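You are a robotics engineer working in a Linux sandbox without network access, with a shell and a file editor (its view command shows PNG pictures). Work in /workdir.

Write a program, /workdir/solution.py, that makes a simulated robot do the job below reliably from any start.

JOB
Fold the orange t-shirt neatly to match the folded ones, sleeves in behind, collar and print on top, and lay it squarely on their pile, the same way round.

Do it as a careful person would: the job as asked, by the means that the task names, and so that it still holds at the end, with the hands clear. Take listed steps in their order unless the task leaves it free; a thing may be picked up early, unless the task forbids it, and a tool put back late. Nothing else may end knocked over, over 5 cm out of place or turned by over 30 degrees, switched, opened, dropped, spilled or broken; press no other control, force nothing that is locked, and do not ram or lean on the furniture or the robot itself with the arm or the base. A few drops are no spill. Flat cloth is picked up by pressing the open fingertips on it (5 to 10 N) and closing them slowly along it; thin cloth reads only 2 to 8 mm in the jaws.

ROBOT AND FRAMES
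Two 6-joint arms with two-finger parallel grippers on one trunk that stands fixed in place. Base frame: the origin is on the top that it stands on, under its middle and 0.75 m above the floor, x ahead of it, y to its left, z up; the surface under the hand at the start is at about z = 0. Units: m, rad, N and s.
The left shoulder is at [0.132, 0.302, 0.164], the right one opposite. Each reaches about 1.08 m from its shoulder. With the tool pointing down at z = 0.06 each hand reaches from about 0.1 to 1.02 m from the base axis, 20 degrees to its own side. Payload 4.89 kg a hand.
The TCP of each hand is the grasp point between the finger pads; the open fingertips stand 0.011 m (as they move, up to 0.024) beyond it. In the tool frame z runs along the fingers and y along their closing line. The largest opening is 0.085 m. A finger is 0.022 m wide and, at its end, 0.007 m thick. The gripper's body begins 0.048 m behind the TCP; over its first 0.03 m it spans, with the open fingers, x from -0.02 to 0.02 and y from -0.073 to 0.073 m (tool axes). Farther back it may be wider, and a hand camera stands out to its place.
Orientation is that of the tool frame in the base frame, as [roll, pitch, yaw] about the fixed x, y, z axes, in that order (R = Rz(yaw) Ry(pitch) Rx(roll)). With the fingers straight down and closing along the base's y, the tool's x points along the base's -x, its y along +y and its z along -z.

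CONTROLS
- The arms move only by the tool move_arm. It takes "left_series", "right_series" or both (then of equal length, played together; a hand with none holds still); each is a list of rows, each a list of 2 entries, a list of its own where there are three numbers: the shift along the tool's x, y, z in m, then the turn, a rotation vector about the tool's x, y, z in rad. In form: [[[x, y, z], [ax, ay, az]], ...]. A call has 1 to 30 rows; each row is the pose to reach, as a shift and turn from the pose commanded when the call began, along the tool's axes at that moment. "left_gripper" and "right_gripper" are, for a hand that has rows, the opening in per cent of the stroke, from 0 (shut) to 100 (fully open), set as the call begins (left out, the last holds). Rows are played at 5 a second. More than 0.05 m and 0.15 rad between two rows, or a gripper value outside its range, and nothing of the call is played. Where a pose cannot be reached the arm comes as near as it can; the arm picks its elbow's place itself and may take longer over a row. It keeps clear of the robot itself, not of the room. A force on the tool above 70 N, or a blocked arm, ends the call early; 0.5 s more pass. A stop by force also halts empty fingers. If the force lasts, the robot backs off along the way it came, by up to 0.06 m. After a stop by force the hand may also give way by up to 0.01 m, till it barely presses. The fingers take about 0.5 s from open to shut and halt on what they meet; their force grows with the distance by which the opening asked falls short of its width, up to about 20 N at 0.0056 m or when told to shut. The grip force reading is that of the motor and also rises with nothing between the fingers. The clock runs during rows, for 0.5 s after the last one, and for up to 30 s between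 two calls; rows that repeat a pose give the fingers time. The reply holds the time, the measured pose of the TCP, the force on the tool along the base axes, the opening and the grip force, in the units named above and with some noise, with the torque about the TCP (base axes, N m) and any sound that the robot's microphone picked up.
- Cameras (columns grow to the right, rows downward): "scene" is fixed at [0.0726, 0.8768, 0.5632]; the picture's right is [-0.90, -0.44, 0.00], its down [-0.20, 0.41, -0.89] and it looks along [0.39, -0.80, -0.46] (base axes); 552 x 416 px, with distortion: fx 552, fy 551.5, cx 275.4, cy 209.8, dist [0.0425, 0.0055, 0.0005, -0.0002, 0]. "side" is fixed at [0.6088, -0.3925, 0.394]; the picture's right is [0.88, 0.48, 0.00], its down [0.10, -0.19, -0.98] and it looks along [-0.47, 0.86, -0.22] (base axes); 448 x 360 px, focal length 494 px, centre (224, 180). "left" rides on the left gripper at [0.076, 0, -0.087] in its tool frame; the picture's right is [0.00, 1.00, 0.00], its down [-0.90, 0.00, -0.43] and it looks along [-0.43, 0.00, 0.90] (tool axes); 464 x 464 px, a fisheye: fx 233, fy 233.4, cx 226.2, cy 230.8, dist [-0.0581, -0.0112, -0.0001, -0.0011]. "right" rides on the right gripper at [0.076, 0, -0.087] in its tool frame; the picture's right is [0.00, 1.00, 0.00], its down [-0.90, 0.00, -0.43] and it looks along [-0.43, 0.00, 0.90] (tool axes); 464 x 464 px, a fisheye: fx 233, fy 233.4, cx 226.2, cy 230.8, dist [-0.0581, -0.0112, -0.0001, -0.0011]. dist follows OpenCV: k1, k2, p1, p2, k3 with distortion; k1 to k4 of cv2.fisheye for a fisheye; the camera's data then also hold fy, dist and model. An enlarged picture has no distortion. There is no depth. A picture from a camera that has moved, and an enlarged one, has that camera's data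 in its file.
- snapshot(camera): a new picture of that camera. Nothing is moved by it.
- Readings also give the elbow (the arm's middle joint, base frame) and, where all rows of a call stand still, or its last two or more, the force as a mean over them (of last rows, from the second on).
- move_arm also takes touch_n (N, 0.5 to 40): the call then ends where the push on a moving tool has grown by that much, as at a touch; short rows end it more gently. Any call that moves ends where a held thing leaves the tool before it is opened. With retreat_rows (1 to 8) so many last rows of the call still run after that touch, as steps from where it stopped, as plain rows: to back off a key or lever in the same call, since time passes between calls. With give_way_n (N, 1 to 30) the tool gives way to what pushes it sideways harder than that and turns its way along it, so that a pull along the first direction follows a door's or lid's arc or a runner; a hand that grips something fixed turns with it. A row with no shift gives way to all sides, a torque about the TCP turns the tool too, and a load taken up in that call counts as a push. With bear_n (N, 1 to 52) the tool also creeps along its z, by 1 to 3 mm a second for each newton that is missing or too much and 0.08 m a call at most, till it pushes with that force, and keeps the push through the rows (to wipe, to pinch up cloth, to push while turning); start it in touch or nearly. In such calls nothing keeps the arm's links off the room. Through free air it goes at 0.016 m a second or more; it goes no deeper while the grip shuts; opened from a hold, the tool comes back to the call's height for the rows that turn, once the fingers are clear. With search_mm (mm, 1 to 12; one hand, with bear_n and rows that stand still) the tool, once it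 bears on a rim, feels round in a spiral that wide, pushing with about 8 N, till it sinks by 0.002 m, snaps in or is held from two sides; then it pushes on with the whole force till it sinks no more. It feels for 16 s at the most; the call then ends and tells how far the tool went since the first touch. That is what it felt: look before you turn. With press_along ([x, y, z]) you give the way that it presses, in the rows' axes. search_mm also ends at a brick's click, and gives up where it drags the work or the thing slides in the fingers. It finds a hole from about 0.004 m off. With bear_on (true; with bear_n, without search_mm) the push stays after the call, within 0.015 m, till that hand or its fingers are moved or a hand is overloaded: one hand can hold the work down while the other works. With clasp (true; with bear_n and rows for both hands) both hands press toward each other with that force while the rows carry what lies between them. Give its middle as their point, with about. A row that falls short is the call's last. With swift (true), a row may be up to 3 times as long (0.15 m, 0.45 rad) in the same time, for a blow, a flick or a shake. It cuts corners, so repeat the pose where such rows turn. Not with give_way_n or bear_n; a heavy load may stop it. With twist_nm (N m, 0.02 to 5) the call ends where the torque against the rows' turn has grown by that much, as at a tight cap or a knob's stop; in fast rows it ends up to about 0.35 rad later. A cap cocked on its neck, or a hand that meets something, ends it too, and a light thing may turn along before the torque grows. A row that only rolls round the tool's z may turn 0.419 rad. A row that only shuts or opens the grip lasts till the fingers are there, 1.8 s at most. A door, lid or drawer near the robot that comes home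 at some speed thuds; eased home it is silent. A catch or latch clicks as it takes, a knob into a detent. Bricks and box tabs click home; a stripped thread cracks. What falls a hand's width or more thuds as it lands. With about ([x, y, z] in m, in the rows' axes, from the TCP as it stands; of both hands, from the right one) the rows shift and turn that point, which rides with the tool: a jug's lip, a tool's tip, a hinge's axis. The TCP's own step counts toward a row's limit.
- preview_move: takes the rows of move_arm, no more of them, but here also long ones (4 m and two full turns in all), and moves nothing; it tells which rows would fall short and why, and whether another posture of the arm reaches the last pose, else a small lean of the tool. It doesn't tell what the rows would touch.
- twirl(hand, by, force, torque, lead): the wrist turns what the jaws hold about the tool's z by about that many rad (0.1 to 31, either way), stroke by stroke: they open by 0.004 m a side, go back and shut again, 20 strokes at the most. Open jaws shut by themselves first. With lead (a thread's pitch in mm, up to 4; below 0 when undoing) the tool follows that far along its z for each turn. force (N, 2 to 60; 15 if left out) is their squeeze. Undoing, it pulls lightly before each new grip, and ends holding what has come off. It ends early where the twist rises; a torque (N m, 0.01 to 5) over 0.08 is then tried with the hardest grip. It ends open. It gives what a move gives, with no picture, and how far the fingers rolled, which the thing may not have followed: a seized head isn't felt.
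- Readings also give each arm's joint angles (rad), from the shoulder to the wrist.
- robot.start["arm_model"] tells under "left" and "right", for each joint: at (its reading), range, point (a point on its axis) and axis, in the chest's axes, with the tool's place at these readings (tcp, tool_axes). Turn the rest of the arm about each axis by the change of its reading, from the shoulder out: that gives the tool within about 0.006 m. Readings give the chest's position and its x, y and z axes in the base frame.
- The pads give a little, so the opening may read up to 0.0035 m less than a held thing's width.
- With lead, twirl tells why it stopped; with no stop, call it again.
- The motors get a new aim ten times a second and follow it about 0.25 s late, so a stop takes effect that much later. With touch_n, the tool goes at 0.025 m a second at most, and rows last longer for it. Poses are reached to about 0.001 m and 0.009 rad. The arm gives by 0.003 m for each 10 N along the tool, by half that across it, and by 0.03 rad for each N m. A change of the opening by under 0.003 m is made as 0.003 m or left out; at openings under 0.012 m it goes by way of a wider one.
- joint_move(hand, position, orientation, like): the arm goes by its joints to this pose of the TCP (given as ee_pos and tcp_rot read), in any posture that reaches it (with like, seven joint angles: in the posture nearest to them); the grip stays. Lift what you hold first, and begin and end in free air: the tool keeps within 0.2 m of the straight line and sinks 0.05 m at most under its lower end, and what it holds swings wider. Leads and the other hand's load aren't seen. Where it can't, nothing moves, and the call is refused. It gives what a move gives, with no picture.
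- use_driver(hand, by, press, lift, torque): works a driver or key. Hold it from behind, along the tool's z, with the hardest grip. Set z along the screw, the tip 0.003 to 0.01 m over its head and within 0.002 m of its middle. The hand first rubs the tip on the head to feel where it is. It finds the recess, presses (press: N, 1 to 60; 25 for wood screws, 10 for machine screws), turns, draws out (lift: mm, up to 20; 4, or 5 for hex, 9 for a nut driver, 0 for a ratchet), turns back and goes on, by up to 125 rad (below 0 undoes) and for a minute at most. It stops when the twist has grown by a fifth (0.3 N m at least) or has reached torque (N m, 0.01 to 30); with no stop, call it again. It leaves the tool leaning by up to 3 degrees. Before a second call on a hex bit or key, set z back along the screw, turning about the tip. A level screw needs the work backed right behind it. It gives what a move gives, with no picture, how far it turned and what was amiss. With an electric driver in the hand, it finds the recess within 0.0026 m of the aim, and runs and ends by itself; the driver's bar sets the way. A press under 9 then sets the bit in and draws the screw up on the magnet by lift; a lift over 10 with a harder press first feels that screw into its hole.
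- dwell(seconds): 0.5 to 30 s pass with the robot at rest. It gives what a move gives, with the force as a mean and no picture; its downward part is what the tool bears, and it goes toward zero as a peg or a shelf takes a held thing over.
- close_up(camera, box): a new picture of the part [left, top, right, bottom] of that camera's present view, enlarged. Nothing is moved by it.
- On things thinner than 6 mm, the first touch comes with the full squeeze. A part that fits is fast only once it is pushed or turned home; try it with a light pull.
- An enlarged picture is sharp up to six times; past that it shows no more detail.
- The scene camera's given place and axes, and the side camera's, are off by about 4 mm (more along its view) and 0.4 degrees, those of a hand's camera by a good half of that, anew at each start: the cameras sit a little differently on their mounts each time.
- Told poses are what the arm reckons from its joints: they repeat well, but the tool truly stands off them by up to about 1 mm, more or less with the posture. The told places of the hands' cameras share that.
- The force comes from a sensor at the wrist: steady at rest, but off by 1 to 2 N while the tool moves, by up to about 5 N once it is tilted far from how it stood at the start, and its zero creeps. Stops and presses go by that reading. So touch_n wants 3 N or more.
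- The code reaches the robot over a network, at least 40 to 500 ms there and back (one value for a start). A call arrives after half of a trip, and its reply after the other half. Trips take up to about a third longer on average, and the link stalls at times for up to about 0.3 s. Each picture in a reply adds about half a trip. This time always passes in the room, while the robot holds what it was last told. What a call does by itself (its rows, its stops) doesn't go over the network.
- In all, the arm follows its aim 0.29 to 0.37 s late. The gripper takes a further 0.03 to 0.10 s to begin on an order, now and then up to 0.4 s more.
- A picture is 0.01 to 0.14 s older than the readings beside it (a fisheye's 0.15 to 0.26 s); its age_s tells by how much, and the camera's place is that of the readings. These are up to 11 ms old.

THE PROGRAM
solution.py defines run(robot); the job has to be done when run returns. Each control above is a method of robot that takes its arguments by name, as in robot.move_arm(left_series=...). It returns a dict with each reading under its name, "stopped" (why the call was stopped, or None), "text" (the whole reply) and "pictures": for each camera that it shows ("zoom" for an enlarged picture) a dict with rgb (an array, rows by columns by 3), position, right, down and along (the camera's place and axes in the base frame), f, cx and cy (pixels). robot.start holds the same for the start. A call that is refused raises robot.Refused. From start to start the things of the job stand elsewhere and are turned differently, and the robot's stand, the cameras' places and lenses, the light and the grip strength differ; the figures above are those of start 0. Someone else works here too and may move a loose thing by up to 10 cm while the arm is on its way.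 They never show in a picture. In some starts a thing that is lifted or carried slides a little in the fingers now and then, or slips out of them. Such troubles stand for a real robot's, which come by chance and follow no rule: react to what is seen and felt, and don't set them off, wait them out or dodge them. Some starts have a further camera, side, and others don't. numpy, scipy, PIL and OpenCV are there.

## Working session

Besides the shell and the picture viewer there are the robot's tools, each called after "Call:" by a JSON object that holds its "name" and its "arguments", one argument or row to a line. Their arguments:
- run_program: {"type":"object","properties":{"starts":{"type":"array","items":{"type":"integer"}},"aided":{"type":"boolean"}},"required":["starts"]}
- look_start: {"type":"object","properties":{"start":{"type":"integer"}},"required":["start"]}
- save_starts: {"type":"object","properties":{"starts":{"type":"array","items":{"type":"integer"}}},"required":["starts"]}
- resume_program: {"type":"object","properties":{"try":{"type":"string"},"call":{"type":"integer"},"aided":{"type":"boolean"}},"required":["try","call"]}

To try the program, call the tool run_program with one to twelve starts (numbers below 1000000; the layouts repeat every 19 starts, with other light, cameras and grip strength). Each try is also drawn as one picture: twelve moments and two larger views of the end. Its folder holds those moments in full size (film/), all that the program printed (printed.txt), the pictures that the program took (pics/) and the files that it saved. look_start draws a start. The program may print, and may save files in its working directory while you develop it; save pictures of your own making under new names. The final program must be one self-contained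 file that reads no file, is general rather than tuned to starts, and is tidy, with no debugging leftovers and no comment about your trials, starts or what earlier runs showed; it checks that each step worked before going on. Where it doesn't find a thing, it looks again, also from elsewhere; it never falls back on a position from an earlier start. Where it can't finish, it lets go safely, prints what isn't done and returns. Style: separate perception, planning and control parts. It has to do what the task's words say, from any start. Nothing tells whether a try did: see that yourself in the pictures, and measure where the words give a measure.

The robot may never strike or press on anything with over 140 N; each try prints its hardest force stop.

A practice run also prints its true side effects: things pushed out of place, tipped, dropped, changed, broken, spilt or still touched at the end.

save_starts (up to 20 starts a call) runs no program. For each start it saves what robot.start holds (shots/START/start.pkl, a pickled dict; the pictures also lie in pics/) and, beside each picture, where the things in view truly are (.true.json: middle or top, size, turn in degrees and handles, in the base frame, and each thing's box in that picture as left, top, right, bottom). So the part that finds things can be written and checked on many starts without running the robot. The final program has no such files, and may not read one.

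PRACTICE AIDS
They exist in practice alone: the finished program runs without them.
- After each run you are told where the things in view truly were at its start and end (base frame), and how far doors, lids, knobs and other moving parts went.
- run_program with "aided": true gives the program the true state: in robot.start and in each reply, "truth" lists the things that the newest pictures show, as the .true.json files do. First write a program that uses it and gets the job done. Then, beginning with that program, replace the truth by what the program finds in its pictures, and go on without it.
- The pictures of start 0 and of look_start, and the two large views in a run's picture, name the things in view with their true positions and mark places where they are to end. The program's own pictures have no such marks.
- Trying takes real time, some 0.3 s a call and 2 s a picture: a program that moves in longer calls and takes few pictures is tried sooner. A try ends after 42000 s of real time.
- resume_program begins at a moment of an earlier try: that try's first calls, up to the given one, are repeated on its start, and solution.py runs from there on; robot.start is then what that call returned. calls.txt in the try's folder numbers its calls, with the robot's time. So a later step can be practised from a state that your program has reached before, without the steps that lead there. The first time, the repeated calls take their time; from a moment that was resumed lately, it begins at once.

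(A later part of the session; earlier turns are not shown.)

```bash
cd /workdir; cat src/2_planning.py
```

```text
# ======================================================================================================
# Planning
# ======================================================================================================

LEAST_GAP, WANTED_GAP = 0.006, 0.04
ROW_SHIFT, ROW_TURN = 0.046, 0.145
TRAVEL_HEIGHT, STANDBY_HEIGHT, PINCH_HEIGHT = 0.16, 0.42, 0.026
LEANS = 0.1 * np.array([pair for pair in itertools.product(range(-5, 6), repeat=2) if np.hypot(*pair) < 5.2])
TRAILER = 0.135


@dataclass
class Room:
    """The table, the pile and a map of the distance from other things."""

    table: Table
    pile: Packet
    clutter: np.ndarray

    def free(self, points):
        """How far these places on the table are from the robot's feet and from other things."""
        post = [post_gap(np.insert(points, 2, z, axis=-1)) for z in (0.0, 0.095)]
        feet = [length(points - SHOULDER[hand][:2]) - BALL_RADII[0] for hand in HANDS]
        return np.min(post + feet + [sample(self.clutter, points)], axis=0)

    def off_pile(self, points):
        return box_distance(self.pile.frame.to_local(points), self.pile.size)


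@dataclass
class Move:
    """What is to be done with the cloth. Each option has one track of poses for every place to be pinched."""

    options: list
    opening: float
    stretch: bool = False
    undo_on_slip: bool = False


@dataclass
class Carry:
    """A move given to the hands. Their paths run from above the cloth onto it, and end with two poses off it."""

    paths: dict
    standby: dict
    cost: float
    gap: float


def grid(along, across):
    return np.array(list(itertools.product(along, across)), float)


def search(cost, guesses, spread, rounds=7, count=150):
    """The cheapest of many candidates that are scattered ever more closely round the best ones so far."""
    random, best = np.random.default_rng(0), np.asarray(guesses, float)
    for scale in np.geomspace(1.0, 0.12, rounds):
        parents = best[random.integers(len(best), size=count)]
        candidates = np.concatenate([best, parents + scale * np.asarray(spread) * random.normal(size=parents.shape)])
        costs = cost(candidates)
        best = candidates[np.argsort(costs)[:8]]
    return best[0], costs.min()


def subdivide(knots, rows=1):
    """Poses between these knots, at most so many rows of a call apart."""
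    knots = np.asarray(knots, float)
    steps = np.diff(knots, axis=0)
    sizes = np.maximum(length(steps[..., :3]) / ROW_SHIFT, (np.abs(steps[..., 3]) + length(steps[..., 4:])) / ROW_TURN)
    counts = np.ceil(sizes.reshape(len(steps), -1).max(-1) / rows + 1e-9).astype(int)
    return np.concatenate([knots[:1]] + [np.linspace(a, b, n + 1)[1:] for a, b, n in zip(knots, knots[1:], counts)])


def lifted(pose, height):
    return np.array([*pose[:2], max(pose[2], height), *pose[3:]])


def swing_to(hand, place):
    return heading(place - SHOULDER[hand][:2])


# ---------------------------------------- Room for the arms -------------------------------------------

def crowding(gap):
    return 300 * shortfall(gap, WANTED_GAP) ** 2 + 1e4 * shortfall(gap, WANTED_GAP / 2) ** 2


def arm_gap(hand, poses, table):
    """An arm's balls, and its least gap to the post, the window, its own links and its joints' limits."""
    balls, slack = arm_balls(hand, poses)
    arm = balls[..., ARM_BALLS, :]
    around = (np.minimum(post_gap(arm), table.window_gap(arm)) - BALL_RADII[ARM_BALLS]).min(-1)
    return balls, np.min([slack, around, ball_gap(balls, WRIST_BALLS, balls, NEAR_BALLS) - 0.018], axis=0)


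def arms_apart(balls, other_balls):
    return ball_gap(balls, slice(None), other_balls, slice(None))


def both_gaps(poses, table):
    """The gaps of each arm and between them, for poses whose last axis but one runs over the hands."""
    (left, left_gap), (right, right_gap) = (arm_gap(hand, poses[..., i, :], table) for i, hand in enumerate(HANDS))
    return np.array([left_gap, right_gap, arms_apart(left, right)])


def plan_transit(start, goal, table):
    """Paths for both empty hands that stay above the cloth and clear of everything."""
    start, goal = (np.array([poses[hand] for hand in HANDS]) for poses in (start, {**start, **goal}))
    first, last = (np.array([lifted(pose, TRAVEL_HEIGHT) for pose in poses]) for poses in (start, goal))
    straight = np.linspace(first, last, 4)

    def cost(detours):
        knots = straight + np.pad(detours, ((0, 0), (1, 1), (0, 0), (0, 0)))
        poses = np.concatenate([np.linspace(knots[:, i], knots[:, i + 1], 6, axis=1)[:, 1:] for i in range(3)], axis=1)
        steps = np.diff(knots, axis=1)
        way = (length(steps[..., :3]) + 0.25 * length(steps[..., 3:])).sum((1, 2))
        awkward = 100 * shortfall(knots[..., 2], TRAVEL_HEIGHT) + 10 * shortfall(0.6, length(knots[..., 4:]))
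        return crowding(both_gaps(poses, table)).sum((0, 2)) + 0.5 * way + awkward[:, 1:3].sum((1, 2))

    detour = np.zeros((2, 2, 6))
    wanted = min(both_gaps(np.array([start, goal]), table).min(), WANTED_GAP) - 0.012
    for spread in (0.0, 0.5, 1.0, 1.5):
        if spread:
            detour = search(cost, [detour], spread * np.array([0.08, 0.08, 0.08, 0.3, 0.15, 0.15]), count=60)[0]
        knots = [start, first, *(straight[1:3] + detour), last, goal] if spread else [start, first, last, goal]
        rows = subdivide([knots[0]] + [b for a, b in zip(knots, knots[1:]) if b is goal or np.abs(b - a).max() > 0])
        gap = both_gaps(rows, table).min()
        if gap > wanted:
            break
    if gap < min(wanted, LEAST_GAP):
        raise Trouble("there is no free way for the arms")
    return dict(zip(HANDS, rows.swapaxes(0, 1)))


def camera_of(poses):
    axes = tool_axes(poses)
    return poses[..., :3] + axes @ CAMERA_PLACE, axes


def plan_standby(hand, pose, other_poses, table, watched=None):
    """A pose for the idle hand, out of the other's way and out of its sight of the watched points."""
    other_balls = arm_balls(OTHER[hand], other_poses)[0]

    def cost(poses):
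        balls, gap = arm_gap(hand, poses, table)
        apart = arms_apart(balls[:, None], other_balls).min(-1) - 0.03
        beside = length(poses[:, None, :2] - other_poses[:, :2]).min(-1)
        total = crowding(gap - 0.01) + crowding(apart) + 10 * shortfall(beside, 0.28) ** 2
        if watched is not None:
            total += 10 * hidden(camera_of(other_poses)[0], watched, balls, BALL_RADII + 0.01).mean(-1)
        astray = shortfall(table.inside(poses[:, :2]), -0.15) + shortfall(poses[:, 0], 0.1)
        return total + 5 * astray + 0.2 * length(poses[:, :2] - pose[:2]) + 0.05 * np.abs(poses[:, 3] - pose[3])

    places = [pose[:2]] + [SHOULDER[hand][:2] + 0.4 * unit(angle) for angle in np.linspace(-1.2, 1.2, 7)]
    guesses = [(*place, STANDBY_HEIGHT, pose[3], 0, 0) for place in places]
    return search(cost, guesses, (0.08, 0.08, 0, 0.6, 0, 0), rounds=4, count=60)[0]


def plan_view(places, poses, table, tried=()):
    """The hand that sees all these places best, and poses for it and the other. Tried poses are avoided."""
    points, middle = np.insert(places, 2, 0.0, axis=-1), (places.min(0) + places.max(0)) / 2

    def cost(hand, views):
        (camera, axes), (balls, gap) = camera_of(views), arm_gap(hand, views, table)
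        rays = (points - camera[:, None]) @ axes
        off_axis = np.arccos(rays @ CAMERA_AXIS / length(rays) / length(CAMERA_AXIS))
        cut_off = shortfall(FIELD_OF_VIEW - 0.07, off_axis) + shortfall(0.5, np.arctan2(-rays[..., 0], rays[..., 2]))
        behind = hidden(camera, points, balls[:, :WRIST_BALLS.start], BALL_RADII[:WRIST_BALLS.start] + 0.008)
        behind |= hidden(camera, points, POST_BALLS[::2, :3], POST_BALLS[::2, 3] + 0.008)
        slant = length(camera[:, :2] - middle) / camera[:, 2]
        way = length(views[:, :3] - poses[hand][:3]) + 0.25 * np.abs(views[:, 3] - poses[hand][3])
        repeated = sum(shortfall(length(views[:, :2] - pose[:2]), 0.15) for pose in tried)
        return (crowding(gap - 0.01) + 8 * cut_off.max(-1) + 6 * behind.mean(-1) + 3 * slant ** 2 + 8 * repeated
                + 3 * (camera[:, 2] - 0.4) ** 2 + 10 * shortfall(views[:, 2], 0.26) + 0.15 * way
                + 0.4 * (views[:, 4:] ** 2).sum(-1))

    choices = []
    for hand in HANDS:
        yaws = swing_to(hand, middle) + np.linspace(-2.4, 2.4, 13)
        guesses = [(*(middle + CAMERA_PLACE[0] * unit(yaw)), 0.38, yaw, 0, 0) for yaw in yaws]
        view, total = search(lambda views: cost(hand, views), guesses, (0.06, 0.06, 0.05, 0.3, 0.15, 0.15), count=200)
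        choices.append((total, hand, view))
    _, hand, view = min(choices)
    return hand, {hand: view, OTHER[hand]: plan_standby(OTHER[hand], poses[OTHER[hand]], view[None], table, points)}


class Leaning:
    """The ways in which a hand may lean along a track. At the pinch both fingertips have to touch."""

    def __init__(self, hand, track, table, pinch=None):
        self.poses = np.repeat(track[:, None], len(LEANS), axis=1)
        self.poses[..., 4:] += turned(LEANS, track[:, None, 3])
        self.balls, self.gaps = arm_gap(hand, self.poses, table)
        self.costs = crowding(self.gaps) + (LEANS ** 2).sum(-1) + 10 * shortfall(0.65, length(self.poses[..., 4:]))
        if pinch is None:
            self.costs[0, LEANS.any(-1)] = np.inf
        else:
            self.costs[pinch] += np.where(LEANS[:, 1] == 0, 3 * LEANS[:, 0] ** 2, np.inf)

    def best(self, other_balls=None):
        """The cheapest run of leans beside the other arm: its poses, balls, cost and least gap."""
        apart = np.ones_like(self.gaps) if other_balls is None else arms_apart(self.balls, other_balls[:, None])
        costs, changes = self.costs + crowding(apart), 3 * ((LEANS[:, None] - LEANS) ** 2).sum(-1)
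        totals = [costs[0]]
        for cost in costs[1:]:
            totals.append(cost + (totals[-1] + changes).min(-1))
        picks = [np.argmin(totals[-1])]
        for total in totals[-2::-1]:
            picks.insert(0, np.argmin(total + changes[picks[0]]))
        run = np.arange(len(picks)), picks
        return self.poses[run], self.balls[run], totals[-1].min(), min(self.gaps[run].min(), apart[run].min())


def lean_together(leanings):
    """A carry by one hand or by two that lean in turn to make room for each other."""
    runs = {hand: leaning.best() for hand, leaning in leanings.items()}
    if len(runs) == 2 and arms_apart(runs["left"][1], runs["right"][1]).min() < WANTED_GAP:
        for hand in HANDS * 2:
            runs[hand] = leanings[hand].best(runs[OTHER[hand]][1])
    paths, _, costs, gaps = zip(*runs.values())
    return Carry(dict(zip(runs, paths)), {}, sum(costs), min(gaps))


def with_leaving(track):
    """A track with two more poses that draw the opened fingers forward and up out of the cloth."""
    last = track[-1]
    forward = unit(heading(last - track[-2]))
    out = last + (*(0.02 * forward), 0.04, 0, 0, 0)
    return np.vstack([track, out, lifted(out, out[2] + 0.06) * (1, 1, 1, 1, 0.5, 0.5)])


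def plan_carry(move, poses, table):
    """The option, the hands and their turns with which a move has the most room."""
    carries = []
    for rank, tracks in enumerate(move.options):
        leanings = {}
        for (index, track), hand in itertools.product(enumerate(tracks), HANDS):
            track = with_leaving(np.vstack([track[0] + (0, 0, 0.09, 0, 0, 0), track]))
            roll = np.mean(swing_to(hand, track[:, :2]) - track[:, 3]) / np.pi
            turns = [(0, 0, 0, np.pi * halves, 0, 0) for halves in (np.floor(roll), np.floor(roll) + 1)]
            leanings[index, hand] = [Leaning(hand, track + turn, table, pinch=1) for turn in turns]
        for hands in itertools.permutations(HANDS, len(tracks)):
            for choice in itertools.product(*(leanings[key] for key in enumerate(hands))):
                carry = lean_together(dict(zip(hands, choice)))
                carry.cost += 0.5 * rank + sum(0.03 * abs(carry.paths[hand][0, 3] - poses[hand][3]) for hand in hands)
                carries.append(carry)
        if min(carry.cost for carry in carries) < 0.5 * (rank + 1):
            break
    carries = [carry for carry in carries if carry.gap > LEAST_GAP]
    if not carries:
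        raise Trouble("the arms have no room to handle the shirt where it lies")
    carry = min(carries, key=lambda carry: carry.cost)
    for hand in set(HANDS) - set(carry.paths):
        carry.standby[hand] = plan_standby(hand, poses[hand], carry.paths[OTHER[hand]][::2], table)
    return carry


def narrowed(paths, apart, table):
    """These paths of both hands, drawn together wherever they are farther apart than given."""
    middle, half = (paths["left"] + paths["right"]) / 2, (paths["left"] - paths["right"]) / 2
    half[:, :2] *= np.minimum(apart / 2 / length(half[:, :2]), 1.0)[:, None]
    return lean_together({hand: Leaning(hand, middle + SIDE[hand] * half, table) for hand in HANDS}).paths


# ---------------------------------------- What the cloth is to do -------------------------------------

def plan_lane(room):
    """Where the shirt is to be spread: a frame at its hem, pointing to its collar and on toward the pile."""
    pile = room.pile.frame
    entry = pile.to_base((0.25, 0.0))

    def cost(lanes):
        def at(along, across):
            return lanes[:, None, :2] + turned(grid(along, across), lanes[:, None, 2])

        swept = np.hstack([at(np.linspace(0.0, 0.37, 7), np.linspace(-0.21, 0.21, 7)), at((0.44,), np.linspace(-0.14, 0.14, 5))])
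        spans = np.hstack([length(at((0.0, 0.2, 0.42), (0.0,)) - SHOULDER[hand][:2]) for hand in HANDS])
        margins = (room.table.inside(at((0.0, 0.4), (-HEM_HALF, HEM_HALF))),
                   room.table.inside(at((0.27, 0.38), (-SLEEVE_END, SLEEVE_END)), sill=0.06),
                   room.free(swept) + 0.01, room.off_pile(swept), spans - 0.2, 0.84 - spans)
        least = np.array([margin.min(-1) for margin in margins])
        cramped = (400 * shortfall(least, 0.05) ** 2 + 5000 * shortfall(least, 0.015) ** 2).sum(0)
        onward = heading(entry - at((0.215,), (0.0,))[:, 0])
        bends = wrap(onward - lanes[:, 2]) ** 2 + wrap(pile.angle + np.pi - onward) ** 2
        return cramped + 0.7 * bends - 2.5 * np.minimum(np.abs(np.cos(lanes[:, 2])), 0.6)

    guesses = list(itertools.product(np.arange(0.1, 0.75, 0.03), np.arange(-0.5, 0.5, 0.03), np.arange(-np.pi, np.pi, 0.13)))
    lane = search(cost, guesses, (0.02, 0.02, 0.08), count=300)[0]
    return Frame(lane[:2], lane[2])


def plan_draw_out(heap, lane, depth):
    """Lift the heap by its middle and drag it along the lane, with the side of its cuff to the right."""
    middle, cuff = find_cuff(heap)
    turn = wrap(lane.angle - cuff + 0.84)
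    way = [lane.pose(along, 0.0, z, QUARTER) for along, z in ((0.11, 0.36), (0.1, 0.29), (0.38, 0.06))]
    yaws = lane.angle + QUARTER - np.array([turn, turn - np.copysign(2 * np.pi, turn)])
    return Move([[subdivide([(*middle, depth, yaw, 0, 0), (*middle, 0.22, yaw, 0, 0), *way], rows=2)] for yaw in yaws], STROKE)


def pair_tracks(left, right, lane, way, yaw):
    """Tracks for two pinches that are lifted and then carried abreast in the lane. Each knot of the way has
    the place of their middle, along and across, their height and their distance from it."""
    start, half = Frame((left + right) / 2, heading(right - left) + QUARTER), length(right - left) / 2
    angle = start.angle + wrap(lane.angle - start.angle)
    knots = [(*start.to_base((along, 0.0)), z, start.angle, half, 0) for along, z in ((0.0, PINCH_HEIGHT), (0.03, 0.11))]
    knots += [(*lane.to_base((along, across)), z, angle, apart, 0) for along, across, z, apart in way]
    x, y, z, angle, half, zero = subdivide(knots, rows=2).T
    return [np.stack([x - side * half * np.sin(angle), y + side * half * np.cos(angle), z, angle + yaw, zero, zero], -1)
            for side in (1, -1)]


def plan_corner_lift(corners, cloth, lane):
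    """Lift the cloth by two corners, stretch it, and drag it along the lane so that its other side is up."""
    left, right = (corner + 0.018 * unit(heading(cloth.centre - corner)) for corner in corners)
    way = ((0.12, 0.48, length(right - left) / 2 + 0.015), (0.12, 0.48, 0.21), (0.0, 0.46, 0.21), (0.02, 0.41, 0.21),
           (0.22, 0.2, 0.19), (0.36, 0.06, 0.15))
    ways = [[(along, skew * (0.26 - along), z, half) for along, z, half in way] for skew in (0.0, 0.25, -0.25)]
    return Move([pair_tracks(left, right, lane, way, QUARTER) for way in ways], 0.05, stretch=True)


def plan_hem_lift(hem, lane):
    """Lift the shirt by the ends of its hem till it hangs free, and lay it down along the lane."""
    frame, half = Frame(hem.mean(0), heading(hem[1] - hem[0]) + QUARTER), length(hem[1] - hem[0]) / 2
    left, right = frame.to_base(grid((0.008,), (half - 0.018, 0.018 - half)))
    way = ((0.3, 0.42), (0.38, 0.54), (0.425, 0.5), (0.408, 0.44), (0.048, 0.06), (0.008, 0.032))
    return Move([pair_tracks(left, right, lane, [(along, 0.0, z, HEM_HALF - 0.018) for along, z in way], 0.0)], 0.04)


def fold_track(first, last, yaw, rise, landing, rows):
    """An arc from one place to another on which the wrist comes to lead the fingers."""
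    turn = np.linspace(0, np.pi, rows + 1)[:, None]
    share = (1 - np.cos(turn)) / 2
    z = PINCH_HEIGHT + share * (landing - PINCH_HEIGHT) + rise * np.sin(turn)
    return np.hstack([first + share * (last - first), z, yaw + 0 * z, 0.47 * turn / np.pi * unit(heading(last - first))])


def plan_side_fold(edges, frame, side, table):
    """Fold one side over its fold line by these places on its edge, given in the shirt's frame."""
    tracks = []
    for along, across in edges:
        flap = side * across - 0.011 - FOLD_LINE
        first, last = frame.to_base([(along, side * (FOLD_LINE + flap)), (along, side * (FOLD_LINE - flap))])
        yaw = frame.angle + QUARTER * (table.inside(first) < 0.015)
        tracks.append(fold_track(first, last, yaw, 0.8 * max(flap, 0.02), 0.036, 10))
    return Move([tracks], 0.035)


def plan_half_fold(shoulders, frame):
    """Bring the shoulders, given in the shirt's frame, over onto the hem."""
    ends = [frame.to_base([(along - 0.008, across), (BODY_LENGTH + 0.003 - along, across)]) for along, across in shoulders]
    return Move([[fold_track(first, last, frame.angle + yaw, 0.17, 0.045, 18) for (first, last), yaw in zip(ends, yaws)]
                 for yaws in itertools.product((QUARTER, 0.0), repeat=2)], 0.04, undo_on_slip=True)


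def tow_course(packet, room):
    """Places and headings for a hand that draws the packet by its fold onto the pile, as one draws a trailer."""
    pile = room.pile
    first, start = packet.frame.angle + np.pi, packet.frame.to_base((0.008 - packet.size[0] / 2, 0.0))
    last, goal = first + wrap(pile.frame.angle - packet.frame.angle), pile.frame.to_base((0.02 - pile.size[0] / 2, 0.0))
    shares, body = np.linspace(0, 1, 31), grid((-0.02, -0.11, -0.21), (-0.09, 0.09))

    def course(numbers):
        angles = np.interp(shares, np.linspace(0, 1, len(numbers) + 1), [first, *numbers[1:], last])
        rolled = np.cumsum(unit((angles[1:] + angles[:-1]) / 2), axis=0) * numbers[0] / (len(shares) - 1)
        return start + np.vstack([(0, 0), rolled]) + TRAILER * (unit(angles) - unit(first)), angles

    def faults(numbers):
        places, angles = course(numbers)
        outline, remaining = places[:, None] + turned(body, angles[:, None]), numbers[0] * (1 - shares)
        lined_up = np.interp(remaining, (0.1, 0.22, 0.36), (1.0, 0.5, 0.0))
        margins = (room.free(outline) - 0.015, room.table.inside(outline) - 0.01, room.free(places)[:, None] - 0.1,
                   room.off_pile(outline) * np.interp(remaining, (0.35, 0.45), (0.0, 1.0))[:, None])
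        return np.concatenate([500 * (places[-1] - goal), 2 * np.diff(angles) / np.sqrt(numbers[0]), [numbers[0]],
                               5 * lined_up * (angles - last), *(25 * shortfall(margin, 0.0).ravel() for margin in margins)])

    across = first + wrap(heading(pile.frame.to_base((0.3, 0.0)) - start) - first)
    guess = [length(goal - start) + 0.15, *np.interp(np.arange(1, 10), (0, 3, 6, 10), (first, across, last, last))]
    return course(optimize.least_squares(faults, guess, bounds=([0.1] + [-np.inf] * 9, np.inf), max_nfev=60).x)


def plan_tow(packet, room):
    places, angles = tow_course(packet, room)
    way = np.concatenate([[0], np.cumsum(length(np.diff(places, axis=0)))])
    steps = np.linspace(0, way[-1], round(way[-1] / 0.03) + 1)
    x, y, yaw = (np.interp(steps, way, values) for values in (*places.T, angles + QUARTER))
    z = np.interp(way[-1] - steps, (0.0, 0.04, 0.12, 0.24, 0.33), (0.085, 0.105, 0.12, 0.115, 0.075))
    return Move([[np.stack([x, y, np.minimum(z, PINCH_HEIGHT + 0.7 * steps), yaw, 0 * z, 0 * z], axis=-1)]], 0.05)
```

```bash
cd /workdir; cat src/3_control.py; cat dev/wrap.py; cat build.sh
```

```text
# ======================================================================================================
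# Control
# ======================================================================================================

EMPTY, PINCH_FORCE, TAUT_FORCE = 0.0008, 6.0, 3.0


def part(paths, rows):
    return {hand: path[rows] for hand, path in paths.items()}


def raised(poses, by):
    return {hand: pose + (0, 0, by, 0, 0, 0) for hand, pose in poses.items()}


class Arms:
    """Both arms and their grippers, moved through poses in the base frame."""

    def __init__(self, robot):
        self.robot, self.reading = robot, robot.start
        self.poses = {hand: self.measured(hand) for hand in HANDS}

    def measured(self, hand):
        axes = Rotation.from_euler("xyz", self.reading[f"{hand}_tcp_rot"]).as_matrix()
        lean = np.arccos(np.clip(-axes[2, 2], -1, 1)) * unit(heading(-axes[:, 2]))
        upright = FINGERS_DOWN @ tool_axes(np.array([0, 0, 0, 0, *lean])).T @ axes
        joints = self.reading[f"{hand}_joint angles"]
        roughly = SIDE[hand] * (joints[6] - joints[0])
        return np.array([*self.reading[f"{hand}_ee_pos"], roughly + wrap(heading(-upright[:, 0]) - roughly), *lean])

    def opening(self, hand):
        return self.reading[f"{hand}_opening"]

    def push(self, hand):
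        return self.reading[f"{hand}_force"][2]

    def view(self, hand, level):
        picture = self.robot.snapshot(camera=hand)["pictures"][hand]
        return View(picture, [arm_balls(arm, self.poses[arm], self.opening(arm))[0] for arm in HANDS], level)

    def play(self, paths, opening, manner):
        """One call through as many of these rows as it takes. Returns how many were played."""
        series = {}
        for hand, rows in paths.items():
            axes = tool_axes(self.poses[hand])
            turns = Rotation.from_matrix(axes.T @ tool_axes(rows)).as_rotvec()
            series[hand] = np.stack([(rows[:, :3] - self.poses[hand][:3]) @ axes, turns], axis=1)
        jumps = np.max([length(np.diff(rows[:, 1], axis=0)) for rows in series.values()], axis=0) > 0.149
        count = min(1 + np.argmax([*jumps, True]), 30)
        call = {f"{hand}_series": rows[:count].tolist() for hand, rows in series.items()}
        if opening is not None:
            call |= {f"{hand}_gripper": 100 * opening / STROKE for hand in paths}
        self.reading = self.robot.move_arm(**call, **manner)
        measured = {hand: self.measured(hand) for hand in paths}
        if self.reading["stopped"]:
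            count = 1 + np.argmin(sum(length(paths[hand][:count] - measured[hand]) for hand in paths))
        for hand, rows in paths.items():
            pose, error = rows[count - 1].copy(), measured[hand] - rows[count - 1]
            if self.reading["stopped"] or "bear_n" in manner or length(error[:3]) > 0.004:
                pose[:3] = measured[hand][:3]
            if length(error[3:]) > 0.02:
                pose[3:] = measured[hand][3:]
            self.poses[hand] = pose
        return count

    def follow(self, paths, opening=None, **manner):
        """Moves the hands through their knots. Returns None, or what is left of the paths after a stop."""
        hands, knots = list(paths), np.stack([np.atleast_2d(path) for path in paths.values()], axis=1)
        while len(knots):
            knots = subdivide([[self.poses[hand] for hand in hands], *knots])[1:]
            count = self.play(dict(zip(hands, knots.swapaxes(0, 1))), opening, manner)
            if self.reading["stopped"]:
                return dict(zip(hands, knots[min(count, len(knots) - 1):].swapaxes(0, 1)))
            knots, opening = knots[count:], None
        return None

    def hold(self, hands, opening=None, **manner):
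        self.follow({hand: self.poses[hand] for hand in hands}, opening, **manner)

    def travel(self, goal, table, opening):
        """Takes the empty hands to these poses and lets them come to rest."""
        for _ in range(2):
            paths = plan_transit(self.poses, goal, table)
            self.follow({hand: np.vstack([path[1:], path[-1]]) for hand, path in paths.items()}, opening)
            if all(length(self.poses[hand][:3] - pose[:3]) < 0.02 for hand, pose in goal.items()):
                return
        raise Trouble("a hand could not get to its place")

    def pinch(self, poses, opening, force):
        """Presses the open fingertips on flat cloth and closes them along it."""
        unloaded = {hand: self.push(hand) for hand in poses}
        heights = {hand: fingertip_reach(opening, length(pose[4:])) + 0.002 for hand, pose in poses.items()}
        self.follow({hand: [(*pose[:2], heights[hand] + above, *pose[3:]) for above in (0.012, 0.0)]
                     for hand, pose in poses.items()}, opening)
        light = [hand for hand in poses if self.push(hand) - unloaded[hand] < force / 2]
        if light:
            self.hold(light, bear_n=force)
        self.follow(raised({hand: self.poses[hand] for hand in poses}, 0.002), 0.0)

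    def grasp(self, poses, opening):
        """Takes the cloth at these poses, a heap as it stands and flat cloth by pinching."""
        empty = poses
        for attempt in range(3):
            if attempt:
                self.follow(raised(empty, 0.02), opening)
            if min(pose[2] for pose in poses.values()) > 2 * PINCH_HEIGHT:
                self.follow(raised(empty, -0.025 * attempt))
                self.hold(empty, 0.0)
            else:
                self.pinch(empty, opening, PINCH_FORCE + 2 * attempt)
            empty = {hand: pose for hand, pose in poses.items() if self.opening(hand) < EMPTY}
            if not empty:
                return
        self.hold(poses, opening)
        self.follow(raised(poses, 0.09))
        raise Trouble("the fingers came up empty")

    def convey(self, paths, give_up=False):
        """Carries the cloth along these paths. Returns whether every hand has kept it."""
        rest, kept = self.follow(paths), True
        while rest is not None:
            if "left the tool" not in self.reading["stopped"]:
                raise Trouble("a hand was stopped on its way")
            if give_up:
                return False
            rest, kept = self.follow(rest), False
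        return kept and all(self.opening(hand) > EMPTY for hand in paths)

    def stretch(self, paths, table):
        """Lifts the cloth and draws the hands apart till it is taut. Returns the rest of the paths for that width."""
        apart = length((paths["left"] - paths["right"])[:, :2])
        top, widest = np.argmax(paths["left"][:, 2]), np.argmax(apart > apart.max() - 1e-6)
        if self.convey(part(paths, slice(top + 1))) and widest > top:
            self.follow(part(paths, slice(top + 1, widest + 1)), touch_n=TAUT_FORCE)
        taut = length((self.poses["left"] - self.poses["right"])[:2])
        return narrowed(part(paths, slice(max(top, widest), None)), max(taut - 0.02, 0.16), table)

    def carry(self, carry, move, table):
        """Takes the cloth, carries it and lets it go. Returns whether it stayed in the fingers."""
        self.grasp(part(carry.paths, 1), move.opening)
        paths = part(carry.paths, slice(2, None))
        if move.stretch:
            paths = self.stretch(paths, table)
        kept = self.convey(part(paths, slice(-2)), give_up=move.undo_on_slip)
        if move.undo_on_slip and not kept:
            hand, path = next(iter(carry.paths.items()))
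            reached = np.argmin(length(path[1:-2, :3] - self.poses[hand][:3])) + 1
            paths = {hand: with_leaving(np.vstack([self.poses[hand], path[max(reached - 1, 1):0:-1] + (0, 0, 0.004, 0, 0, 0)]))
                     for hand, path in carry.paths.items()}
            self.convey(part(paths, slice(-2)))
        self.hold(paths, 0.85 * move.opening)
        self.follow(part(paths, slice(-2, None)))
        return kept

    def let_go(self):
        """Lowers whatever the hands hold onto the table, opens them and lifts them clear."""
        holding = [hand for hand in HANDS if EMPTY < self.opening(hand) < 0.02]
        if holding:
            self.follow({hand: self.poses[hand] * (1, 1, 0, 1, 1, 1) + (0, 0, 0.07, 0, 0, 0) for hand in holding})
            self.hold(holding, 0.05)
        self.follow({hand: lifted(pose, TRAVEL_HEIGHT) for hand, pose in self.poses.items()})


# ======================================================================================================
# The job
# ======================================================================================================

LOOKOUTS = {"left": [(0.36, 0.36, 0.42, 0, 0, 0)], "right": [(0.3, 0.04, 0.42, 0, 0, 0)]}
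LOOKOUT_BEHIND = {"right": [(0.22, -0.12, 0.45, 0, 0.09, 0), (0.1, -0.16, 0.46, 0, 0.26, 0)]}
LOOKING_OPENING = 0.05


class Job:
    """The steps of the job. Each looks first, and the next look checks what it did."""

    def __init__(self, robot):
        self.arms = Arms(robot)
        self.table = self.room = self.lane = self.shirt = None
        self.trust_next_look = False

    def look(self, places, level, tried=()):
        hand, poses = plan_view(places, self.arms.poses, self.table, tried)
        self.arms.travel(poses, self.table, LOOKING_OPENING)
        return self.arms.view(hand, level), poses[hand]

    def find(self, places, level, without=None):
        """The cloth nearest to these places. Where it is missing or partly hidden, it looks from elsewhere."""
        found, tried = [], []
        for _ in range(3):
            view, pose = self.look(places, level, tried)
            middle, tried = places.mean(0), tried + [pose]
            cloths = [cloth for cloth in find_cloths(view, self.table, without) if length(cloth.centre - middle) < 0.35]
            if not cloths:
                places = middle + 1.4 * (places - middle)
                continue
            found.append(min(cloths, key=lambda cloth: length(cloth.centre - middle)))
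            if found[-1].unseen < 0.02:
                break
            places = found[-1].surroundings(0.05)
        if not found:
            raise Trouble("the cloth is nowhere to be seen")
        return min(found, key=lambda cloth: cloth.unseen)

    def find_shirt(self, places, level=FLAT_LEVEL):
        self.shirt = self.find(places, level, self.room.pile)
        return self.shirt

    def find_pile(self):
        for margin in (0.03, 0.1):
            pile = fit_packet(self.find(self.room.pile.corners(margin), PILE_LEVEL))
            if pile is not None:
                self.room.pile = pile
                return
        raise Trouble("the pile could not be made out")

    def overview(self):
        views = []
        for lookouts in (LOOKOUTS, LOOKOUT_BEHIND):
            self.arms.follow({hand: knots + knots[-1:] for hand, knots in lookouts.items()}, STROKE)
            views += [self.arms.view(hand, 0.0) for hand in lookouts]
        return views

    def survey(self):
        """Finds the table, the pile, the shirt and what else lies about, and picks the lane."""
        views = self.overview()
        self.table = find_table(views)
        glimpses = sorted((cloth for view in views for cloth in find_cloths(view, self.table)), key=lambda cloth: cloth.unseen)
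        around = [place for place in 0.4 * unit(np.arange(8) * np.pi / 4) if self.table.inside(place) > 0]
        spots = [cloth.surroundings(0.02) for cloth in glimpses] + [place + grid(*[(-0.2, 0.2)] * 2) for place in around]
        pile, known = None, []
        for spot in spots:
            if (pile is None or self.shirt is None) and all(length(spot.mean(0) - cloth.centre) > 0.12 for cloth in known):
                with contextlib.suppress(Trouble):
                    known.append(self.find(spot, PILE_LEVEL))
                    packet = fit_packet(known[-1])
                    pile, self.shirt = pile or packet, self.shirt or (None if packet else known[-1])
        if pile is None or self.shirt is None:
            raise Trouble("the pile was not found" if pile is None else "the shirt was not found")
        self.room = Room(self.table, pile, distance_from(find_clutter(views, self.table, glimpses)))
        self.lane = plan_lane(self.room)

    def perform(self, move, level=FLAT_LEVEL):
        """Makes a move, unless the shirt turns out to have been shifted. Returns whether it went as planned."""
        carry = plan_carry(move, self.arms.poses, self.table)
        self.arms.travel(part(carry.paths, 0) | carry.standby, self.table, move.opening)
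        hand, path = next(iter(carry.paths.items()))
        if not self.trust_next_look and has_moved(self.shirt, self.arms.view(hand, level), self.table, path[1, :2]):
            self.trust_next_look = True
            raise Moved("the shirt was shifted")
        self.trust_next_look = False
        return self.arms.carry(carry, move, self.table)

    def spreading_move(self, cloth):
        if cloth.span < 0.26:
            return plan_draw_out(cloth, self.lane, 0.09), HEAP_LEVEL
        hem = find_hem(cloth)
        if hem is not None:
            return plan_hem_lift(hem, self.lane), FLAT_LEVEL
        corners = [cloth.farthest(self.lane.angle + np.pi - side * QUARTER / 2) for side in (1, -1)]
        return plan_corner_lift(corners, cloth, self.lane), FLAT_LEVEL

    def spread(self):
        """Works the shirt till it lies flat and face down. Returns its frame."""
        whole_lane = self.lane.to_base(grid((-0.02, 0.15, 0.32), (-0.23, 0.23)).tolist() + [(0.46, -0.15), (0.46, 0.15)])
        for _ in range(8):
            frame, misfit = fit_shirt(self.shirt)
            if misfit < 0.015 and not self.shirt.shows_print:
                return frame
            try:
                self.perform(*self.spreading_move(self.shirt))
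                self.find_shirt(whole_lane)
            except Moved:
                self.find_shirt(self.shirt.surroundings(0.08), HEAP_LEVEL if self.shirt.span < 0.26 else FLAT_LEVEL)
        raise Trouble("the shirt could not be spread flat")

    def fold_sides(self, frame):
        """Folds both sides and their sleeves onto the back. Returns the shirt's frame."""
        for side, folded in ((1, (1,)), (-1, (1, -1))):
            edges = side_edges(self.shirt, frame, side)
            for _ in range(4):
                with contextlib.suppress(Moved):
                    self.perform(plan_side_fold(edges, frame, side, self.table))
                frame, misfit = fit_shirt(self.find_shirt(self.shirt.surroundings(0.02)), frame, folded)
                edges = overhangs(self.shirt, frame, side)
                if not edges:
                    break
            if misfit > 0.03:
                raise Trouble("the sides could not be folded in")
        return frame

    def fold_in_half(self, frame):
        """Folds the upper half over the lower one. Returns the packet."""
        for _ in range(3):
            places = self.shirt.surroundings(0.03)
            with contextlib.suppress(Moved):
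                if self.perform(plan_half_fold(shoulder_edges(self.shirt, frame), frame)):
                    places = frame.to_base(grid((-0.04, 0.26), (-0.12, 0.12)))
            packet = fit_packet(self.find_shirt(places, PACKET_LEVEL))
            if packet is not None:
                return packet
            frame, misfit = fit_shirt(self.shirt, frame, (1, -1))
            if misfit > 0.025:
                break
        raise Trouble("the shirt could not be folded in half")

    def stack(self, packet):
        """Draws the packet onto the pile and checks that it lies squarely on it."""
        self.find_pile()
        self.perform(plan_tow(packet, self.room), PACKET_LEVEL)
        pile = self.room.pile
        top = fit_packet(self.find(pile.corners(0.04), STACKED_LEVEL))
        if top is None or box_distance(pile.frame.to_local(top.corners()), pile.size).max() > 0.03:
            raise Trouble("the shirt does not lie squarely on the pile")


def run(robot):
    job = Job(robot)
    try:
        job.survey()
        job.stack(job.fold_in_half(job.fold_sides(job.spread())))
    except (Trouble, robot.Refused) as trouble:
        job.arms.let_go()
        print(f"Not done: {trouble}.")


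# ---- development wrapper ----
import os as _os, sys as _sys, time as _time, pickle as _pickle, traceback as _tb, functools as _ft
_log=None; _n=[0]; _truth=[None]; _marks=[]; _imgs=[]; _job=[None]; _t=[0.0]
def _p(*a): print(*a,file=_log,flush=True)
def _r(x,n=3): return np.round(np.asarray(x,float),n).tolist()
class _Proxy:
    def __init__(s,r): s._r=r; s.start=r.start; s.Refused=r.Refused
    def __getattr__(s,name):
        f=getattr(s._r,name)
        def g(**k):
            t=_time.time(); _n[0]+=1
            try: r=f(**k)
            except Exception as e: _p('#%d REFUSED'%_n[0],name,e); raise
            if r.get('truth') is not None: _truth[0]=r['truth']
            if 't' in r: _t[0]=r['t']
            if name=='move_arm':
                hs=[h for h in HANDS if h+'_series' in k]
                extra=[l[:260] for l in r['text'].split('\n') if not l.startswith(('t:','left_','right_','chest')) and 'joints allow' not in l and l!=r['stopped']]
                _p('  #%d t=%.1f (%.0fs) n=%d'%(_n[0],r['t'],_time.time()-t,len(k[hs[0]+'_series'])),*['%s=%s'%(a,v if isinstance(v,bool) else round(v,1)) for a,v in k.items() if 'series' not in a and a!='right_gripper' or a=='right_gripper' and len(hs)==1],
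                   *['%s %s o=%.4f F=%s'%(h[0],_r(r[h+'_ee_pos']),r[h+'_opening'],r[h+'_force']) for h in hs],'STOP '+r['stopped'][:110] if r['stopped'] else '',*['NOTE '+e for e in extra if e.strip()])
            return r
        return g
def _tr():
    for t in _truth[0] or []:
        if t['name']=='orange t-shirt': _p('TRUTH c',t['centre'],'own',t.get('own_corners'),'neck',t.get('neck'),'open',t.get('lies_open'),'top',t.get('top_z'))
        elif 'folded' in t['name']: _p('PILE',{k:v for k,v in t.items() if k in('centre','top_z','turn','neck','corners')})
def _px(p): return tuple(int(round(v)) for v in (np.asarray(p)-MAP_CORNER)/CELL)
def _save():
    if not _imgs: return
    im,c,label,k=_imgs[-1]; im=im.transpose(1,0,2)[::-1,::-1]; x,y=_px(c); R,C=MAP_CELLS-1-x,MAP_CELLS-1-y; r=160
    im=np.pad(im,((r,r),(r,r),(0,0)))[R:R+2*r,C:C+2*r].copy(); cv2.putText(im,'%s #%d'%(label,k),(3,14),0,0.5,(0,255,255),1)
    cv2.imwrite('v%02d.png'%len(_imgs),im)
def _mark(P,col,rad=1):
    if _imgs:
        for p in np.atleast_2d(P): cv2.circle(_imgs[-1][0],_px(p),rad,col,-1)
        _save()
def _wrap(owner,name,after=None,before=None):
    f=getattr(owner,name) if not isinstance(owner,dict) else owner[name]
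    @_ft.wraps(f)
    def g(*a,**k):
        if before: before(*a,**k)
        t=_time.process_time()
        try: r=f(*a,**k)
        except Trouble as e: _p('TROUBLE in',name,':',e); raise
        if after: after(r,_time.process_time()-t,*a,**k)
        return r
    if isinstance(owner,dict): owner[name]=g
    else: setattr(owner,name,g)
_G=globals(); _views={}
def _after_cloths(r,dt,view,*a,**k):
    for c in r: _views[id(c)]=view
    while len(_views)>12: _views.pop(next(iter(_views)))
def _after_find(c,dt,*a,**k):
    v=_views[id(c)]; im=v.rgb[:,:,::-1].astype(np.uint8).copy(); im[~v.seen]=im[~v.seen]//2+np.uint8([60,0,0])
    for p in c.outline[::3]: im[_px(p)[::-1]]=(0,255,0)
    _imgs.append((im,c.centre,_os.getcwd().split('start')[-1],_n[0])); _save()
    _p('FOUND v%02d #%d c=%s area=%.3f span=%.3f unseen=%.2f white=%d'%(len(_imgs),_n[0],_r(c.centre),c.area,c.span,c.unseen,len(c.white))); _tr()
    j=_job[0]
    if j.room is not None: _pickle.dump((j.table.edges,j.room.pile.frame.origin,j.room.pile.frame.angle,j.room.pile.size,np.minimum(j.room.clutter,9).astype(np.float16),j.lane.origin,j.lane.angle),open('room.pkl','wb'))
def _after_fit(r,dt,cloth,guess=None,folded=()):
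    _p('FIT',folded,_r(r[0].origin),round(np.degrees(r[0].angle),1),'misfit %.3f'%r[1])
    if r[1]<0.05: _mark(r[0].to_base(shirt_outline(folded)),(255,255,0),0)
def _after_packet(r,dt,*a,**k):
    _p('PACKET',r and (_r(r.frame.origin),round(float(np.degrees(r.frame.angle)),1),_r(r.size)))
    if r: _mark(r.corners(),(255,255,0),2)
def _after_carry(c,dt,*a):
    _p('CARRY cost %.1f gap %.3f cpu %.1f'%(c.cost,c.gap,dt),*['%s %s yaw %.0f lean %s'%(h[0],_r(p[1,:2]),np.degrees(p[1,3]),_r(p[1,4:],2)) for h,p in c.paths.items()])
    for h,p in c.paths.items(): _mark(p[1,:2],(255,0,255) if h=='left' else (255,0,0),3)
_wrap(_G,'find_cloths',_after_cloths); _wrap(Job,'find',_after_find); _wrap(_G,'fit_shirt',_after_fit); _wrap(_G,'fit_packet',_after_packet); _wrap(_G,'plan_carry',_after_carry)
_wrap(_G,'find_table',lambda r,dt,*a:_p('TABLE',['%.0f:%.3f%s'%(np.degrees(heading(n)),d,'w'*w) for n,d,w in r.edges]))
_wrap(_G,'plan_lane',lambda r,dt,*a:_p('LANE',_r(r.origin),round(np.degrees(r.angle))))
_wrap(_G,'plan_view',lambda r,dt,*a:_p('  view',r[0],_r(r[1][r[0]],2),'cpu %.1f'%dt))
_wrap(_G,'plan_transit',lambda r,dt,*a:dt>0.3 and _p('  transit cpu %.1f'%dt))
_wrap(_G,'has_moved',lambda r,dt,*a:r and _p('MOVED?'))
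for _name in [k for k in list(_G) if k.startswith('plan_') and k not in('plan_carry','plan_view','plan_transit','plan_lane','plan_standby')]:
    _wrap(_G,_name,before=(lambda nm:lambda *a,**k:_p('STEP',nm,'after #%d t=%.0f'%(_n[0],_t[0])))(_name))
for _name in('grasp','travel','convey'): _wrap(Arms,_name)
_init=Job.__init__
def _newinit(s,r): _init(s,r); _job[0]=s
Job.__init__=_newinit
def _restore(job,path):
    e,o,a,sz,cl,lo,la=_pickle.load(open(path,'rb')); job.table=Table(e); job.room=Room(job.table,Packet(Frame(o,a),sz),cl.astype(np.float32)); job.lane=Frame(lo,la)
_run=run
def run(robot):
    global _log
    _log=open('log.txt','w'); t=_time.time(); _p(_time.ctime())
    try: (_G.get('_resume') or _run)(_Proxy(robot))
    except Exception: _p(_tb.format_exc()); print('CRASH')
    print('%.0f s real, t=%.0f'%(_time.time()-t,_t[0]))
#!/bin/bash
# usage: build.sh [dev [extra file]]
cd /workdir; cat src/[0-9]_*.py > solution.py
[ "$1" = dev ] && cat dev/wrap.py $2 >> solution.py
python -c "import ast;ast.parse(open('solution.py').read())"; wc -l solution.py
```

```bash
cd /workdir; ls runs | tail -30; ls runs/018* | head -40; cat tools/sheet.py tools/montage.py; ls dev tools viz
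```

```text
015_start2
015_start3
015_start4
015_start5
015_start6
015_start7
015_start8
015_start9
016_start10
016_start11
016_start12
016_start13
016_start14
016_start15
016_start16
016_start17
016_start18
017_start0
018_start57
018_start58
018_start60
018_start62
018_start63
018_start64
018_start65
018_start69
018_start70
018_start72
018_start73
018_start74
runs/018_start57:
calls.txt
film
film.png
log.txt
pics
printed.txt
room.pkl
solution.py
v01.png
v02.png
v03.png
v04.png
v05.png
v06.png
v07.png
v08.png
v09.png
v10.png

runs/018_start58:
calls.txt
film
film.png
log.txt
pics
printed.txt
room.pkl
solution.py
v01.png
v02.png
v03.png
v04.png
v05.png
v06.png
v07.png
v08.png
v09.png
v10.png

import sys,glob,cv2,numpy as np
sys.path.insert(0,'/workdir/tools')
from montage import montage
# sheet.py width first last dirs...
w,a,b=map(int,sys.argv[1:4]); ims=[]; rows=[]
for d in sys.argv[4:]:
    fs=sorted(glob.glob(d+'/v*.png')); fs=fs[a:b] if b else fs[a:]
    rows.append([cv2.imread(f) for f in fs])
n=max(map(len,rows))
for r in rows: ims+=r+[np.zeros((320,320,3),np.uint8)]*(n-len(r))
cv2.imwrite('/workdir/viz/a.png',montage(ims,n,w))
import sys, cv2, numpy as np
def montage(imgs, cols, w=None, labels=None):
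    if w is None: w=max(i.shape[1] for i in imgs)
    out=[]
    for k,i in enumerate(imgs):
        s=w/i.shape[1]
        i=cv2.resize(i,(w,int(round(i.shape[0]*s))),interpolation=cv2.INTER_AREA if s<1 else cv2.INTER_CUBIC)
        if i.ndim==2: i=cv2.cvtColor(i,cv2.COLOR_GRAY2BGR)
        if labels is not None:
            cv2.putText(i,str(labels[k]),(3,16),0,0.55,(0,0,0),3); cv2.putText(i,str(labels[k]),(3,16),0,0.55,(0,255,255),1)
        out.append(i)
    h=max(i.shape[0] for i in out)
    rows=(len(out)+cols-1)//cols
    M=np.zeros((rows*h,cols*w,3),np.uint8)
    for k,i in enumerate(out):
        r,c=divmod(k,cols); M[r*h:r*h+i.shape[0],c*w:(c+1)*w]=i
    return M
if __name__=='__main__':
    out,cols,w=sys.argv[1],int(sys.argv[2]),int(sys.argv[3])
    fs=sys.argv[4:]
    cv2.imwrite(out,montage([cv2.imread(f) for f in fs],cols,w,['/'.join(f.split('/')[-3:]).replace('/pics','').replace('.png','')[-30:] for f in fs]))
dev:
__pycache__
arm.py
e11.py
e14.py
lib.py
mock.py
rooms.pkl
survey.py
t1.py
t2.py
t3.py
t4.py
t5.py
t6.py
t7.py
wrap.py

tools:
__pycache__
cam.py
last
montage.py
sheet.py

viz:
a.png
all_left.png
all_right.png
all_scene.png
b.png
```

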